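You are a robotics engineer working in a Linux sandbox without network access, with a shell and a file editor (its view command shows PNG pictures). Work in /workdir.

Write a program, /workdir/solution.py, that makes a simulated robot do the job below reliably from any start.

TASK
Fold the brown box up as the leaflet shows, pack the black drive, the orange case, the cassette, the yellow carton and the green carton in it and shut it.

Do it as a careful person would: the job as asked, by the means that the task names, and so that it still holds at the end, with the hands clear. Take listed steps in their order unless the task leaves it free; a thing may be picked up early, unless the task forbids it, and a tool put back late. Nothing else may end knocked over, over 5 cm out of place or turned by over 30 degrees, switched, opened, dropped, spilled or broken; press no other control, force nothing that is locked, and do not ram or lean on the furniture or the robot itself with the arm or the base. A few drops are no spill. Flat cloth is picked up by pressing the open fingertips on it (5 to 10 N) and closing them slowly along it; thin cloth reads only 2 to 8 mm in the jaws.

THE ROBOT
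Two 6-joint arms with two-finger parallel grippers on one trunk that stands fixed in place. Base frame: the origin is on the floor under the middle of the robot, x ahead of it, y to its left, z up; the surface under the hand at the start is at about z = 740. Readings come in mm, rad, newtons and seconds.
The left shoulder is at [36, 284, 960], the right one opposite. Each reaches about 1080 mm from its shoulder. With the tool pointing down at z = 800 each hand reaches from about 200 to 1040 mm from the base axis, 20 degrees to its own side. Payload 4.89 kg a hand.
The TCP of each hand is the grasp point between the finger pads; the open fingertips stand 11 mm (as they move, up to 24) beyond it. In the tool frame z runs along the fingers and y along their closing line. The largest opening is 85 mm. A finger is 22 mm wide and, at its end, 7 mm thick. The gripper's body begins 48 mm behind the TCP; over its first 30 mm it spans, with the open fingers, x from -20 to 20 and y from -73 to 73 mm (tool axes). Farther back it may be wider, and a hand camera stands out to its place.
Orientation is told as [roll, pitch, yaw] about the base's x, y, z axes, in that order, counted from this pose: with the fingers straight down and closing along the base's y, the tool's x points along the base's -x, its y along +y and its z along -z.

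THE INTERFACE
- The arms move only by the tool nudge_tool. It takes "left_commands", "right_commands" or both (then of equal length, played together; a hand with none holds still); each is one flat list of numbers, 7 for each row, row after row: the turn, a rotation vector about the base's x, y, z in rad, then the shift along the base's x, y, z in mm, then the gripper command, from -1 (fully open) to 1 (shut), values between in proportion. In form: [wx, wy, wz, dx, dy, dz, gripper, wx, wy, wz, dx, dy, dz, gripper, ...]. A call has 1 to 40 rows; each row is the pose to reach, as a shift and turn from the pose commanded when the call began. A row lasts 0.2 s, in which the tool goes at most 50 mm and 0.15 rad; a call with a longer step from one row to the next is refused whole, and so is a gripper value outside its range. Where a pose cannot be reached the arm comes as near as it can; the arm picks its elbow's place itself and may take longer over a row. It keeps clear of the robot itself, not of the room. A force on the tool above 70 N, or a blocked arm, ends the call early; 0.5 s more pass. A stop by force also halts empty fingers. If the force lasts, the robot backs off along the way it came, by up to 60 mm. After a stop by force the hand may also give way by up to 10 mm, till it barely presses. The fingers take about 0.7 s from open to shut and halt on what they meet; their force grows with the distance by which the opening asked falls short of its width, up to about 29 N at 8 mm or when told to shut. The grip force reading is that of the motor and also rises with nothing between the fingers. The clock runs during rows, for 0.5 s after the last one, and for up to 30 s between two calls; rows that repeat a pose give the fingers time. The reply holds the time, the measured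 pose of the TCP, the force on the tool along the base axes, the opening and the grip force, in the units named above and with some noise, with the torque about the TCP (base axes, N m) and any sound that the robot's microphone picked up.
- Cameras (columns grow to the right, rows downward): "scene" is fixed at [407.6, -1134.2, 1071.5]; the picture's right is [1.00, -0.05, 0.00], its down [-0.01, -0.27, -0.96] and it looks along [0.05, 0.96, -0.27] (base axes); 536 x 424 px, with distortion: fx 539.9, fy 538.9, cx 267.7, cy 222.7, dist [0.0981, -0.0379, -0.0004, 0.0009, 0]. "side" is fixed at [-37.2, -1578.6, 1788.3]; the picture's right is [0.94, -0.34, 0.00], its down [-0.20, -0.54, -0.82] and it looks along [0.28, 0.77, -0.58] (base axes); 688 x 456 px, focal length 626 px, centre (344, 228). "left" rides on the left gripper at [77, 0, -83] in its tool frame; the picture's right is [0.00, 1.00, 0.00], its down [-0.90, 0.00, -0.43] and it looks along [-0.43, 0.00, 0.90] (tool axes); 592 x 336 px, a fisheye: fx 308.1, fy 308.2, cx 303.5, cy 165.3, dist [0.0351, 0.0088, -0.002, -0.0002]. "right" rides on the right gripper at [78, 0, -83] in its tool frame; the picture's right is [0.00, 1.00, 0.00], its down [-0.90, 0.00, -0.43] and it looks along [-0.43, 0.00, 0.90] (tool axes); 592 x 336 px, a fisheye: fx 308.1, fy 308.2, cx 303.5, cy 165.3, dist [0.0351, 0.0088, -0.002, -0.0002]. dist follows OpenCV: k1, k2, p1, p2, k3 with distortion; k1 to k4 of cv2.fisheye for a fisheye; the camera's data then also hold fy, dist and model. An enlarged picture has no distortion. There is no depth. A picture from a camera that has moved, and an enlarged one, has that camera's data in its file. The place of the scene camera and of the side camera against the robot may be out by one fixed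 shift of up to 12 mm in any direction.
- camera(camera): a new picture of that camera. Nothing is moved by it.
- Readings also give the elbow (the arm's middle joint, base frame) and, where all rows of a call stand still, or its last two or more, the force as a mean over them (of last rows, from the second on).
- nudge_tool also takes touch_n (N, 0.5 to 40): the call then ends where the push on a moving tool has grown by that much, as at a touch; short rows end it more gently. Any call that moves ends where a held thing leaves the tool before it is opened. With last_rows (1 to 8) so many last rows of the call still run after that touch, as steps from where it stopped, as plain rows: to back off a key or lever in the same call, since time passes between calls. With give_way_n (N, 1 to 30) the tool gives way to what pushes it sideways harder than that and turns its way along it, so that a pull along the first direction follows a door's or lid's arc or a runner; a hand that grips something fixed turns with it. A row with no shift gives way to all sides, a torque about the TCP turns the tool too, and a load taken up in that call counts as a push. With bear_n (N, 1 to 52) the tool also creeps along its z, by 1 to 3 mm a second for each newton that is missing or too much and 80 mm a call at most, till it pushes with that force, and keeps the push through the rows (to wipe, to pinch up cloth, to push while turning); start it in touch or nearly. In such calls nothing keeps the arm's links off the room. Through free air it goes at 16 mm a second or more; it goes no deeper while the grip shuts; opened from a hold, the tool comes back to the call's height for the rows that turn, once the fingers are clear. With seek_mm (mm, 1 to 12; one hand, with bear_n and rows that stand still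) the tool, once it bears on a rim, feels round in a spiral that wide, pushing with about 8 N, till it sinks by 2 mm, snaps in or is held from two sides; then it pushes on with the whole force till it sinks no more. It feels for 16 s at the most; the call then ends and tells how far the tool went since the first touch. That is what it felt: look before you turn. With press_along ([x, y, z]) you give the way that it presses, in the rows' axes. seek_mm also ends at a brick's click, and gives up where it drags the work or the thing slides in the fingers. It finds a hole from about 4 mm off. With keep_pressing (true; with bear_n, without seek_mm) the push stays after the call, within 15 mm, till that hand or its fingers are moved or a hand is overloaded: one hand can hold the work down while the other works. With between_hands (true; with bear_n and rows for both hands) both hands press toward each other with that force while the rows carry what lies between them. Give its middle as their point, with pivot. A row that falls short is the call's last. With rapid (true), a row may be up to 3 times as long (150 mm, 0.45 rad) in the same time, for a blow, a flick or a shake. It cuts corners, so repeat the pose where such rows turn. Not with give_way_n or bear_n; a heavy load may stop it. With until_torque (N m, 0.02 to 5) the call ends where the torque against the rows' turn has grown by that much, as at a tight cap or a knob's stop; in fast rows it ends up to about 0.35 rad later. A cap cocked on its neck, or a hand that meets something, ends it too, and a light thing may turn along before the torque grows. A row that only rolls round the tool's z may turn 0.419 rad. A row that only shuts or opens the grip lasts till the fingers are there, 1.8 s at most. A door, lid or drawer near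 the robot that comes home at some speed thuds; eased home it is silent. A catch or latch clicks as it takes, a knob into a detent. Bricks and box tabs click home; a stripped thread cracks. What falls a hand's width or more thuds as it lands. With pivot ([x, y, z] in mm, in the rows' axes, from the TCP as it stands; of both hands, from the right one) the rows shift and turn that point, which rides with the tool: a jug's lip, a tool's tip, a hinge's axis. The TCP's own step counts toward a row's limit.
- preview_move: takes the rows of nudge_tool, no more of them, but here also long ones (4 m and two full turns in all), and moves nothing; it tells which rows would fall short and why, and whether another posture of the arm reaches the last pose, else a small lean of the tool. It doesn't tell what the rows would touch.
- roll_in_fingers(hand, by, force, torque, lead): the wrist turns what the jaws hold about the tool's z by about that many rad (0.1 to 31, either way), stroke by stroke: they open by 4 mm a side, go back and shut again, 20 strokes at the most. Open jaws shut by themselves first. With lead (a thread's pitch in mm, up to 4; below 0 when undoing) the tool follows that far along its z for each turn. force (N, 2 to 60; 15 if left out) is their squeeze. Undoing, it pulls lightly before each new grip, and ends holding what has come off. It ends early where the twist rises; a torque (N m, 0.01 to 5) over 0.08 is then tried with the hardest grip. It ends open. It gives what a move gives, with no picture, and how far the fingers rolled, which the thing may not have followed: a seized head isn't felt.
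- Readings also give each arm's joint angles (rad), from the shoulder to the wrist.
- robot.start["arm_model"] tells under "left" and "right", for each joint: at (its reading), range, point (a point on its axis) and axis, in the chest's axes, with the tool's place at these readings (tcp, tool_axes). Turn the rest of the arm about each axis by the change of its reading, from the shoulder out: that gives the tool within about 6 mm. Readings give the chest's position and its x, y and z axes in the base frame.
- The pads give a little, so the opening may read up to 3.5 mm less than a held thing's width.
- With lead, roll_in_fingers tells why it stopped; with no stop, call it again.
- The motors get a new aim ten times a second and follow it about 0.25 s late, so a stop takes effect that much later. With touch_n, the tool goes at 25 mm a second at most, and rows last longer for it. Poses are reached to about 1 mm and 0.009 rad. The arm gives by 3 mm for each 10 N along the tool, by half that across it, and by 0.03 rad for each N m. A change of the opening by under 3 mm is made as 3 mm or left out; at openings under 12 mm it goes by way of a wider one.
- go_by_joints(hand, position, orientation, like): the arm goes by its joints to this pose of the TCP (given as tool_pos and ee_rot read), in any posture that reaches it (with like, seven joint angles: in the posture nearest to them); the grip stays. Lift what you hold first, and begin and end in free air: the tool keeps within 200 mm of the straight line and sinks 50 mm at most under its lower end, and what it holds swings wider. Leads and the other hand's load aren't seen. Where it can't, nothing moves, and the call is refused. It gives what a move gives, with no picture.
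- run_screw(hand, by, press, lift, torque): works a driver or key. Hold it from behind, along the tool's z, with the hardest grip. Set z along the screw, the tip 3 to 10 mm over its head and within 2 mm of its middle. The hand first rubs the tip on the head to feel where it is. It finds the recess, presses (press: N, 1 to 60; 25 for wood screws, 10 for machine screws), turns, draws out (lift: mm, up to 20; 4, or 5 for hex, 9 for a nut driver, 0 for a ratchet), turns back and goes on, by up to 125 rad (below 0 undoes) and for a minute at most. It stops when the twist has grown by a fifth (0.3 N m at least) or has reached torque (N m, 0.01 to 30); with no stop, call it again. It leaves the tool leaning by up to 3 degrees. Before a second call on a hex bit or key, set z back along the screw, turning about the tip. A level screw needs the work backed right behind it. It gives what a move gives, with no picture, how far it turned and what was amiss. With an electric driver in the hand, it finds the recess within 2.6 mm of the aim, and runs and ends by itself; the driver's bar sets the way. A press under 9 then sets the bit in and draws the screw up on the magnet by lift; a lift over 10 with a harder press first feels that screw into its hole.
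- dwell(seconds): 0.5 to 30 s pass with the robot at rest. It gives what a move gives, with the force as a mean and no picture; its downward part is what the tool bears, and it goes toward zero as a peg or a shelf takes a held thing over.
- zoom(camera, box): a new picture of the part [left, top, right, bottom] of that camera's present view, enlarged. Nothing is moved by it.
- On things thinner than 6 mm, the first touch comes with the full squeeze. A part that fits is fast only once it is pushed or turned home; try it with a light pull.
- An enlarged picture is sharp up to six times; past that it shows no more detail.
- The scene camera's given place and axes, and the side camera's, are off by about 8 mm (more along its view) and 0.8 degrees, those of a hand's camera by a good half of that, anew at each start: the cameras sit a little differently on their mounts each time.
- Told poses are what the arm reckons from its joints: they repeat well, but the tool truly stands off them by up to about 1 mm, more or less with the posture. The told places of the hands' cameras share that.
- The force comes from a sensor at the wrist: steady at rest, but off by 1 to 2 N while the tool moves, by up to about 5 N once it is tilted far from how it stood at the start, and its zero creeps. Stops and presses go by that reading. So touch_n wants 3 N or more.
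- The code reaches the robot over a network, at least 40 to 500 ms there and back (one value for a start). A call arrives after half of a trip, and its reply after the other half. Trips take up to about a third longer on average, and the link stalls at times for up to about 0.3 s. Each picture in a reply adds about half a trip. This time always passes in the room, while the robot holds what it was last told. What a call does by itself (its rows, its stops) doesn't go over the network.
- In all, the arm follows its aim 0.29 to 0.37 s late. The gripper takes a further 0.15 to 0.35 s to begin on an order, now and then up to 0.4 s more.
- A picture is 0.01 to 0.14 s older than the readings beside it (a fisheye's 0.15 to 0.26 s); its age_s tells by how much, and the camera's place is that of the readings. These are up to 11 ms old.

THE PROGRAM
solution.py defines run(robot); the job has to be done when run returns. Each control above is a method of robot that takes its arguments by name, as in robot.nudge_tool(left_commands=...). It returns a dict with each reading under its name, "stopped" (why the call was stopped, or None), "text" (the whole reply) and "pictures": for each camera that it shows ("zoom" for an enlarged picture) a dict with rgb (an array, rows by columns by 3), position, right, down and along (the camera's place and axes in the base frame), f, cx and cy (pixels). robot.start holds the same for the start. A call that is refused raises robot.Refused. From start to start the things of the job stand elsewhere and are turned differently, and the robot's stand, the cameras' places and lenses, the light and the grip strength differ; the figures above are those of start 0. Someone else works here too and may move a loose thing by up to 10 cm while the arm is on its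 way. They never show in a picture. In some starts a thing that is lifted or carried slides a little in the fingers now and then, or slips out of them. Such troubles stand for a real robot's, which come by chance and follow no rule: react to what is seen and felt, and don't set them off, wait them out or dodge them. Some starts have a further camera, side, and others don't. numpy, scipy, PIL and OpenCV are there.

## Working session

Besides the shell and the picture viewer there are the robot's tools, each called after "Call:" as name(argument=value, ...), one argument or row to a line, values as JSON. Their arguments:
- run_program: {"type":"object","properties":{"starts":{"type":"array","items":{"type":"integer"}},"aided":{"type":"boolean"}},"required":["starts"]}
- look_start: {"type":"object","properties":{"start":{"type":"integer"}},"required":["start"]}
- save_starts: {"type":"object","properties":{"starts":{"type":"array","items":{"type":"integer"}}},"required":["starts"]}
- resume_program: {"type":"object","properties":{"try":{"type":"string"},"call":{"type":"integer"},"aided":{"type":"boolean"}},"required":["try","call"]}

Start 0 reads:
t: 0.0
left_tool_pos: [678.2, 177.3, 976.5]
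left_ee_rot: [0.0, 0.0, 0.0]
left_contact_force: [0.0, 0.0, 0.0]
left_moment: [0.0, 0.0, 0.0]
left_finger_gap: 85.1
left_grip_force: 0.1
left_joint angles: [0.171, 0.436, 0.0, 1.464, 1.901, 1.571, 0.171]
left_elbow: [236.1, 383.0, 1345.1]
right_tool_pos: [714.8, -374.0, 991.6]
right_ee_rot: [0.0, 0.0, 0.0]
right_contact_force: [0.0, 0.0, 0.0]
right_moment: [0.0, 0.0, 0.0]
right_finger_gap: 85.1
right_grip_force: 0.0
right_joint angles: [-0.136, 0.407, 0.0, 1.466, 1.874, 1.571, -0.136]
right_elbow: [227.9, -435.9, 1350.1]
chest position: [-0.0, -0.0, 960.0]
chest axes: [[1.0, 0.0, 0.0], [0.0, 1.0, 0.0], [0.0, 0.0, 1.0]]
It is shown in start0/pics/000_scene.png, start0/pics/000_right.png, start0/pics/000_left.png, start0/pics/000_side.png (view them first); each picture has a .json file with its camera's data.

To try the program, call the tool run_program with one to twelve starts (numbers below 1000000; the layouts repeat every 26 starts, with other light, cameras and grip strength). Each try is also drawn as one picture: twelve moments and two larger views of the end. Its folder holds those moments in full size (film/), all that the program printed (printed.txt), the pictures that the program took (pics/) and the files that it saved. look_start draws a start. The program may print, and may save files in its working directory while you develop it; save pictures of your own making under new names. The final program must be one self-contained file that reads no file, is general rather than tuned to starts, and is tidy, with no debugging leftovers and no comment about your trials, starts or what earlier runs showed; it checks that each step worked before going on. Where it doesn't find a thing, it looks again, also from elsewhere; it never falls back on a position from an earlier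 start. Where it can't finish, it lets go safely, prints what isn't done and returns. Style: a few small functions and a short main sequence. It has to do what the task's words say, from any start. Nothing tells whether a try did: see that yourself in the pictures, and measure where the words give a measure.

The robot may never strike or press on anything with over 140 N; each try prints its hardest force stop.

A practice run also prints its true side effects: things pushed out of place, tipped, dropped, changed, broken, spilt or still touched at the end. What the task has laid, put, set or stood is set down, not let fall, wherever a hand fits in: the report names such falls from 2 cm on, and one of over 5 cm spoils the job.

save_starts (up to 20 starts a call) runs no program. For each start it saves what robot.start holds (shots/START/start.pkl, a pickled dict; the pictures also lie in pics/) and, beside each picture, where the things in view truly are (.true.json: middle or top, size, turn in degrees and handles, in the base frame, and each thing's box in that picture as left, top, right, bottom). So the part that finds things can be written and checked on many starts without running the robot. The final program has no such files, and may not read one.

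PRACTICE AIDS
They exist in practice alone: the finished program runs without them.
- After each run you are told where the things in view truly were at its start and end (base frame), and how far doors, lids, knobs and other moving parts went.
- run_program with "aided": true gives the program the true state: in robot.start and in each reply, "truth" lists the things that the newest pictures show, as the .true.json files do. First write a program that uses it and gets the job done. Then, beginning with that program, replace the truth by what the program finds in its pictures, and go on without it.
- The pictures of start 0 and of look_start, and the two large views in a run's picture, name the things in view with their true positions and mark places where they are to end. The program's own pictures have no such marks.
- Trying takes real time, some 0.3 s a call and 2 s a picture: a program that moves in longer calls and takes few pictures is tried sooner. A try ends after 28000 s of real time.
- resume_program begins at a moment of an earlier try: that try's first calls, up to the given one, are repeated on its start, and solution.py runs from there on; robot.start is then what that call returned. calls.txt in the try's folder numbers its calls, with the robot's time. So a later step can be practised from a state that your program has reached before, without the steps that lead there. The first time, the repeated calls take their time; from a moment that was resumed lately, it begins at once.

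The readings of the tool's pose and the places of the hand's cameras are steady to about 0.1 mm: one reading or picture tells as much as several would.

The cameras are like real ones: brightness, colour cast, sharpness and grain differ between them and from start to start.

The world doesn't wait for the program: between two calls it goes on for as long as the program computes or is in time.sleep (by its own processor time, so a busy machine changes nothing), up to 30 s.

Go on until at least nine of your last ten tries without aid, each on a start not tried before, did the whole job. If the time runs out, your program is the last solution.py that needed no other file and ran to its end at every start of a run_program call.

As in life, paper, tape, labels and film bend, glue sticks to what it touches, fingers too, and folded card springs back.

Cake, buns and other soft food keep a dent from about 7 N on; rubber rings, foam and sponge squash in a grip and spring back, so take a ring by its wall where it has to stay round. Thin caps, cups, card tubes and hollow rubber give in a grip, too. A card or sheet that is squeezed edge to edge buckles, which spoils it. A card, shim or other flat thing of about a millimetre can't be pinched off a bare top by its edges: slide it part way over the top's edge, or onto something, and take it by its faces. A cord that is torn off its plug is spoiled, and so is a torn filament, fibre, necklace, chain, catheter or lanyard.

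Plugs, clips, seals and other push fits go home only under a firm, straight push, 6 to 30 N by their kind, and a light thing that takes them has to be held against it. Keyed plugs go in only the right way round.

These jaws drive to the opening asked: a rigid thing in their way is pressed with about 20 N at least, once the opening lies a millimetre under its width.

```bash
cd /workdir; ls -laR . | head -50; cat start0/pics/*.json; nproc; free -g; python3 -c "import cv2, scipy, numpy; print(cv2.__version__, scipy.__version__, numpy.__version__)"; pip list 2>/dev/null
```

```text
.:
total 16
drwxr-xr-x  4 agent agent 4096 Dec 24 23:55 .
drwxr-xr-x 22 root  root  4096 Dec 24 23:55 ..
drwxr-xr-x  2 agent agent 4096 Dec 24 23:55 pics
drwxr-xr-x  3 agent agent 4096 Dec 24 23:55 start0

./pics:
total 8
drwxr-xr-x 2 agent agent 4096 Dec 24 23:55 .
drwxr-xr-x 4 agent agent 4096 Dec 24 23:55 ..

./start0:
total 12
drwxr-xr-x 3 agent agent 4096 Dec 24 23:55 .
drwxr-xr-x 4 agent agent 4096 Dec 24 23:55 ..
drwxr-xr-x 2 agent agent 4096 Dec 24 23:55 pics

./start0/pics:
total 1472
drwxr-xr-x 2 agent agent   4096 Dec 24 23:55 .
drwxr-xr-x 3 agent agent   4096 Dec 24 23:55 ..
-rw-r--r-- 1 agent agent    265 Jan  1  1970 000_left.json
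-rw-r--r-- 1 agent agent 288747 Jan  1  1970 000_left.png
-rw-r--r-- 1 agent agent    269 Jan  1  1970 000_right.json
-rw-r--r-- 1 agent agent 336449 Jan  1  1970 000_right.png
-rw-r--r-- 1 agent agent    276 Jan  1  1970 000_scene.json
-rw-r--r-- 1 agent agent 351826 Jan  1  1970 000_scene.png
-rw-r--r-- 1 agent agent    196 Jan  1  1970 000_side.json
-rw-r--r-- 1 agent agent 496972 Jan  1  1970 000_side.png
{"position": [601.4, 177.8, 1059.2], "right": [0.0005, 1.0, 0.0005], "down": [0.9028, -0.0007, 0.43], "along": [0.43, 0.0003, -0.9028], "f": 308.1, "cx": 303.5, "cy": 165.3, "fy": 308.2, "dist": [0.0351, 0.0088, -0.002, -0.0002], "model": "fisheye", "age_s": 0.201}{"position": [636.6, -373.8, 1073.8], "right": [0.0014, 1.0, -0.0], "down": [0.9027, -0.0012, 0.4303], "along": [0.4303, -0.0007, -0.9027], "f": 308.1, "cx": 303.5, "cy": 165.3, "fy": 308.2, "dist": [0.0351, 0.0088, -0.002, -0.0002], "model": "fisheye", "age_s": 0.229}{"position": [407.6, -1134.2, 1071.5], "right": [0.9986, -0.0529, 0.0], "down": [-0.0145, -0.273, -0.9619], "along": [0.0509, 0.9606, -0.2734], "f": 539.9, "cx": 267.7, "cy": 222.7, "fy": 538.9, "dist": [0.0981, -0.0379, -0.0004, 0.0009, 0], "model": "radial", "age_s": 0.128}{"position": [-37.2, -1578.6, 1788.3], "right": [0.94, -0.3412, 0.0], "down": [-0.1964, -0.5409, -0.8178], "along": [0.2791, 0.7687, -0.5755], "f": 626.4, "cx": 344.0, "cy": 228.0, "age_s": 0.129}2
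               total        used        free      shared  buff/cache   available
Mem:               3           0           3           0           0           3
Swap:              0           0           0
4.12.0 1.16.1 2.3.5
```

View /workdir/start0/pics/000_scene.png

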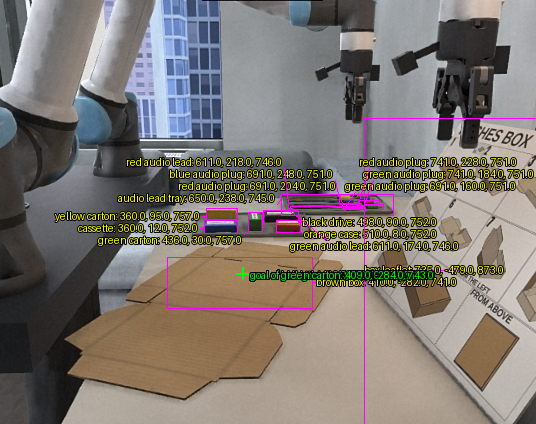

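View /workdir/start0/pics/000_right.png

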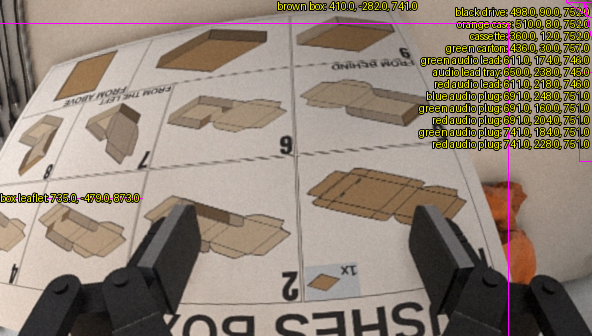

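View /workdir/start0/pics/000_left.png

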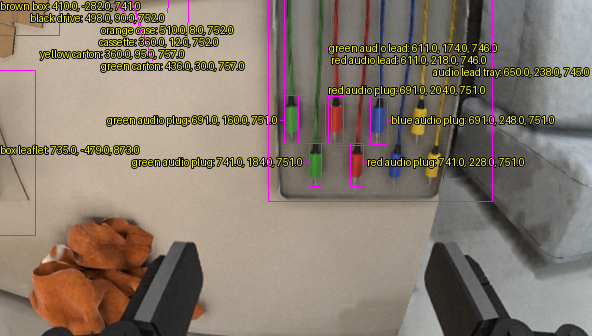

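View /workdir/start0/pics/000_side.png

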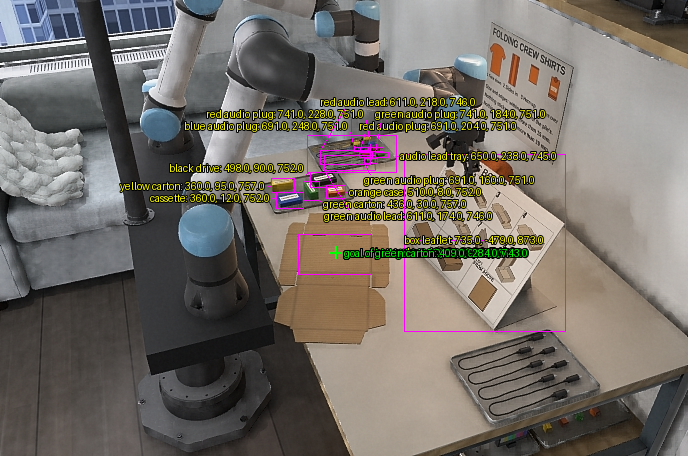

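Call:
save_starts(
  starts=[0,1,2,3,4,5,6,7,8,9,10,11,12,13,14,15,16,17,18,19],
)

```text
shots/0: start.pkl, pics/000_scene.true.json, pics/000_right.true.json, pics/000_left.true.json, pics/000_side.true.json
shots/1: start.pkl, pics/000_scene.true.json, pics/000_right.true.json, pics/000_left.true.json, pics/000_side.true.json
shots/2: start.pkl, pics/000_scene.true.json, pics/000_right.true.json, pics/000_left.true.json, pics/000_side.true.json
shots/3: start.pkl, pics/000_scene.true.json, pics/000_right.true.json, pics/000_left.true.json, pics/000_side.true.json
shots/4: start.pkl, pics/000_scene.true.json, pics/000_right.true.json, pics/000_left.true.json, pics/000_side.true.json
shots/5: start.pkl, pics/000_scene.true.json, pics/000_right.true.json, pics/000_left.true.json, pics/000_side.true.json
shots/6: start.pkl, pics/000_scene.true.json, pics/000_right.true.json, pics/000_left.true.json, pics/000_side.true.json
shots/7: start.pkl, pics/000_scene.true.json, pics/000_right.true.json, pics/000_left.true.json, pics/000_side.true.json
shots/8: start.pkl, pics/000_scene.true.json, pics/000_right.true.json, pics/000_left.true.json, pics/000_side.true.json
shots/9: start.pkl, pics/000_scene.true.json, pics/000_right.true.json, pics/000_left.true.json, pics/000_side.true.json
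shots/10: start.pkl, pics/000_scene.true.json, pics/000_right.true.json, pics/000_left.true.json, pics/000_side.true.json
shots/11: start.pkl, pics/000_scene.true.json, pics/000_right.true.json, pics/000_left.true.json, pics/000_side.true.json
shots/12: start.pkl, pics/000_scene.true.json, pics/000_right.true.json, pics/000_left.true.json, pics/000_side.true.json
shots/13: start.pkl, pics/000_scene.true.json, pics/000_right.true.json, pics/000_left.true.json, pics/000_side.true.json
shots/14: start.pkl, pics/000_scene.true.json, pics/000_right.true.json, pics/000_left.true.json, pics/000_side.true.json
shots/15: start.pkl, pics/000_scene.true.json, pics/000_right.true.json, pics/000_left.true.json, pics/000_side.true.json
shots/16: start.pkl, pics/000_scene.true.json, pics/000_right.true.json, pics/000_left.true.json, pics/000_side.true.json
shots/17: start.pkl, pics/000_scene.true.json, pics/000_right.true.json, pics/000_left.true.json, pics/000_side.true.json
shots/18: start.pkl, pics/000_scene.true.json, pics/000_right.true.json, pics/000_left.true.json, pics/000_side.true.json
shots/19: start.pkl, pics/000_scene.true.json, pics/000_right.true.json, pics/000_left.true.json, pics/000_side.true.json
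```

Call:
save_starts(
  starts=[20,21,22,23,24,25],
)

```text
shots/20: start.pkl, pics/000_scene.true.json, pics/000_right.true.json, pics/000_left.true.json, pics/000_side.true.json
shots/21: start.pkl, pics/000_scene.true.json, pics/000_right.true.json, pics/000_left.true.json, pics/000_side.true.json
shots/22: start.pkl, pics/000_scene.true.json, pics/000_right.true.json, pics/000_left.true.json, pics/000_side.true.json
shots/23: start.pkl, pics/000_scene.true.json, pics/000_right.true.json, pics/000_left.true.json, pics/000_side.true.json
shots/24: start.pkl, pics/000_scene.true.json, pics/000_right.true.json, pics/000_left.true.json, pics/000_side.true.json
shots/25: start.pkl, pics/000_scene.true.json, pics/000_right.true.json, pics/000_left.true.json, pics/000_side.true.json
```

```bash
cd /workdir; ls shots/0 shots/0/pics; cat shots/0/pics/000_side.true.json; echo; python3 -c "
import pickle
d=pickle.load(open('shots/0/start.pkl','rb'))
for k,v in d.items():
    if k=='pictures':
        for c,p in v.items(): print(c,{a:(b if a!='rgb' else b.shape) for a,b in p.items()})
    else: print(k,v)
"
```

```text
shots/0:
pics
start.pkl

shots/0/pics:
000_left.json
000_left.png
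000_left.true.json
000_right.json
000_right.png
000_right.true.json
000_scene.json
000_scene.png
000_scene.true.json
000_side.json
000_side.png
000_side.true.json
{"time_s": 0.0, "things": [{"name": "brown box", "centre": [410.0, -282.0, 741.0], "size": [193.0, 173.0, 3.0], "yaw": 157.0, "tilt": 0, "foot_top_z": [740.0, 743.0], "box": [298, 234, 371, 274]}, {"name": "black drive", "centre": [498.0, 90.0, 752.0], "size": [46.0, 78.0, 17.0], "yaw": -87.0, "tilt": 0, "foot_top_z": [744.0, 761.0], "box": [310, 172, 337, 187]}, {"name": "brown box inside", "top": [409.0, -284.0, 743.0], "size": [166.0, 136.0], "yaw": 157.0}, {"name": "orange case", "centre": [510.0, 8.0, 752.0], "size": [40.0, 54.0, 17.0], "yaw": -95.0, "tilt": 0, "foot_top_z": [744.0, 761.0], "box": [326, 185, 345, 198]}, {"name": "cassette", "centre": [360.0, 12.0, 752.0], "size": [50.0, 72.0, 17.0], "yaw": -88.0, "tilt": 0, "foot_top_z": [744.0, 761.0], "box": [276, 192, 303, 208]}, {"name": "yellow carton", "centre": [360.0, 95.0, 757.0], "size": [27.0, 68.0, 27.0], "yaw": -94.0, "tilt": 0, "foot_top_z": [744.0, 771.0], "box": [271, 178, 294, 192]}, {"name": "green carton", "centre": [436.0, 30.0, 757.0], "size": [27.0, 68.0, 27.0], "yaw": 2.0, "tilt": 0, "foot_top_z": [744.0, 771.0], "box": [303, 181, 319, 200]}, {"name": "box leaflet", "centre": [735.0, -479.0, 873.0], "size": [420.0, 193.0, 265.0], "yaw": -84.0, "tilt": 0, "foot_top_z": [740.0, 1005.0], "box": [404, 154, 565, 331]}, {"name": "green audio plug", "centre": [691.0, 160.0, 751.0], "size": [13.0, 13.0, 50.0], "yaw": 90.0, "tilt": 90, "foot_top_z": [744.0, 757.0], "box": [364, 158, 377, 163]}, {"name": "red audio plug", "centre": [691.0, 204.0, 751.0], "size": [13.0, 13.0, 50.0], "yaw": 90.0, "tilt": 90, "foot_top_z": [744.0, 757.0], "box":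 [359, 152, 372, 157]}, {"name": "green audio plug", "centre": [741.0, 184.0, 751.0], "size": [13.0, 13.0, 50.0], "yaw": 90.0, "tilt": 90, "foot_top_z": [744.0, 758.0], "box": [375, 152, 388, 157]}, {"name": "blue audio plug", "centre": [691.0, 248.0, 751.0], "size": [13.0, 13.0, 50.0], "yaw": 90.0, "tilt": 90, "foot_top_z": [744.0, 757.0], "box": [354, 147, 368, 151]}, {"name": "red audio plug", "centre": [741.0, 228.0, 751.0], "size": [13.0, 13.0, 50.0], "yaw": 90.0, "tilt": 90, "foot_top_z": [744.0, 758.0], "box": [370, 147, 383, 151]}, {"name": "green audio lead", "centre": [611.0, 174.0, 746.0], "corners": [[534.0, 183.0, 746.0], [535.0, 162.0, 746.0], [718.0, 184.0, 750.0], [718.0, 184.0, 750.0]], "top_z": 750.0, "box": [324, 155, 375, 170]}, {"name": "audio lead tray", "centre": [650.0, 238.0, 745.0], "size": [190.0, 270.0, 11.0], "yaw": -90.0, "tilt": 0, "foot_top_z": [740.0, 751.0], "box": [307, 135, 396, 172]}, {"name": "red audio lead", "centre": [611.0, 218.0, 746.0], "corners": [[534.0, 227.0, 746.0], [535.0, 206.0, 746.0], [718.0, 228.0, 750.0], [718.0, 228.0, 750.0]], "top_z": 750.0, "box": [320, 150, 370, 164]}]}
stopped None
text t: 0.0
left_tool_pos: [678.2, 177.3, 976.5]
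left_ee_rot: [0.0, 0.0, 0.0]
left_contact_force: [0.0, 0.0, 0.0]
left_moment: [0.0, 0.0, 0.0]
left_finger_gap: 85.1
left_grip_force: 0.1
left_joint angles: [0.171, 0.436, 0.0, 1.464, 1.901, 1.571, 0.171]
left_elbow: [236.1, 383.0, 1345.1]
right_tool_pos: [714.8, -374.0, 991.6]
right_ee_rot: [0.0, 0.0, 0.0]
right_contact_force: [0.0, 0.0, 0.0]
right_moment: [0.0, 0.0, 0.0]
right_finger_gap: 85.1
right_grip_force: 0.0
right_joint angles: [-0.136, 0.407, 0.0, 1.466, 1.874, 1.571, -0.136]
right_elbow: [227.9, -435.9, 1350.1]
chest position: [-0.0, -0.0, 960.0]
chest axes: [[1.0, 0.0, 0.0], [0.0, 1.0, 0.0], [0.0, 0.0, 1.0]]
t 0.0
left_tool_pos [678.2, 177.3, 976.5]
left_ee_rot [0.0, 0.0, 0.0]
left_contact_force [0.0, 0.0, 0.0]
left_moment [0.0, 0.0, 0.0]
left_finger_gap 85.1
left_grip_force 0.1
left_joint angles [0.171, 0.436, 0.0, 1.464, 1.901, 1.571, 0.171]
left_elbow [236.1, 383.0, 1345.1]
right_tool_pos [714.8, -374.0, 991.6]
right_ee_rot [0.0, 0.0, 0.0]
right_contact_force [0.0, 0.0, 0.0]
right_moment [0.0, 0.0, 0.0]
right_finger_gap 85.1
right_grip_force 0.0
right_joint angles [-0.136, 0.407, 0.0, 1.466, 1.874, 1.571, -0.136]
right_elbow [227.9, -435.9, 1350.1]
chest position [-0.0, -0.0, 960.0]
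chest axes [[1.0, 0.0, 0.0], [0.0, 1.0, 0.0], [0.0, 0.0, 1.0]]
scene {'position': array([  407.6, -1134.2,  1071.5]), 'right': array([ 0.9986, -0.0529,  0.    ]), 'down': array([-0.0145, -0.273 , -0.9619]), 'along': array([ 0.0509,  0.9606, -0.2734]), 'f': 539.9, 'cx': 267.7, 'cy': 222.7, 'fy': 538.9, 'dist': array([ 0.0981, -0.0379, -0.0004,  0.0009,  0.    ]), 'model': 'radial', 'age_s': 0.128, 'rgb': (424, 536, 3)}
right {'position': array([ 636.6, -373.8, 1073.8]), 'right': array([ 0.0014,  1.    , -0.    ]), 'down': array([ 0.9027, -0.0012,  0.4303]), 'along': array([ 4.303e-01, -7.000e-04, -9.027e-01]), 'f': 308.1, 'cx': 303.5, 'cy': 165.3, 'fy': 308.2, 'dist': array([ 0.0351,  0.0088, -0.002 , -0.0002]), 'model': 'fisheye', 'age_s': 0.229, 'rgb': (336, 592, 3)}
left {'position': array([ 601.4,  177.8, 1059.2]), 'right': array([5.e-04, 1.e+00, 5.e-04]), 'down': array([ 9.028e-01, -7.000e-04,  4.300e-01]), 'along': array([ 4.300e-01,  3.000e-04, -9.028e-01]), 'f': 308.1, 'cx': 303.5, 'cy': 165.3, 'fy': 308.2, 'dist': array([ 0.0351,  0.0088, -0.002 , -0.0002]), 'model': 'fisheye', 'age_s': 0.201, 'rgb': (336, 592, 3)}
side {'position': array([  -37.2, -1578.6,  1788.3]), 'right': array([ 0.94  , -0.3412,  0.    ]), 'down': array([-0.1964, -0.5409, -0.8178]), 'along': array([ 0.2791,  0.7687, -0.5755]), 'f': 626.4, 'cx': 344.0, 'cy': 228.0, 'age_s': 0.129, 'rgb': (456, 688, 3)}
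arm_model {'left': {'at': [0.17087, 0.43633, 0.0, 1.46433, 1.90031, 1.57115, 0.17157], 'range': [[-2.96706, 2.96706], [-1.65806, 1.95477], [0.0, 0.0], [0.03491, 2.86234], [-1.15192, 4.76475], [-2.96706, 2.96706], [-3.05433, 3.05433]], 'point': [[60.0, 420.0, 0.0], [36.5, 284.0, 0.0], [36.5, 284.0, 0.0], [235.8, 382.6, 385.2], [601.2, 319.5, 258.2], [579.6, 194.3, 258.2], [678.2, 177.3, 158.2]], 'axis': [[0.0, 0.0, -1.0], [0.1701, 0.9854, 0.0], [0.0, 0.0, 0.0], [0.1701, 0.9854, 0.0], [-0.1701, -0.9854, 0.0], [0.9854, -0.1701, -0.0003], [0.0003, -0.0003, 1.0]], 'slides': [False, False, False, False, False, False, False], 'tcp': [678.1, 177.4, 16.1], 'tool_axes': [[-1.0, -0.0006, 0.0003], [-0.0006, 1.0, 0.0003], [-0.0003, 0.0003, -1.0]]}, 'right': {'at': [-0.13561, 0.40701, 0.0, 1.46625, 1.87361, 1.57097, -0.13526], 'range': [[-2.96706, 2.96706], [-1.65806, 1.95477], [0.0, 0.0], [0.03491, 2.86234], [-1.15192, 4.76475], [-2.96706, 2.96706], [-3.05433, 3.05433]], 'point': [[60.0, -420.0, 0.0], [78.7, -283.3, 0.0], [78.7, -283.3, 0.0], [227.6, -435.8, 390.3], [598.4, -486.4, 273.5], [615.6, -360.5, 273.5], [714.7, -374.1, 173.6]], 'axis': [[0.0, 0.0, 1.0], [0.1352, 0.9908, 0.0], [0.0, 0.0, 0.0], [0.1352, 0.9908, 0.0], [-0.1352, -0.9908, 0.0], [-0.9908, 0.1352, -0.0004], [0.0004, -0.0001, -1.0]], 'slides': [False, False, False, False, False, False, False], 'tcp': [714.8, -374.1, 31.5], 'tool_axes': [[-1.0, 0.0003, -0.0004], [0.0003, 1.0, -0.0001], [0.0004, -0.0001, -1.0]]}}
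```

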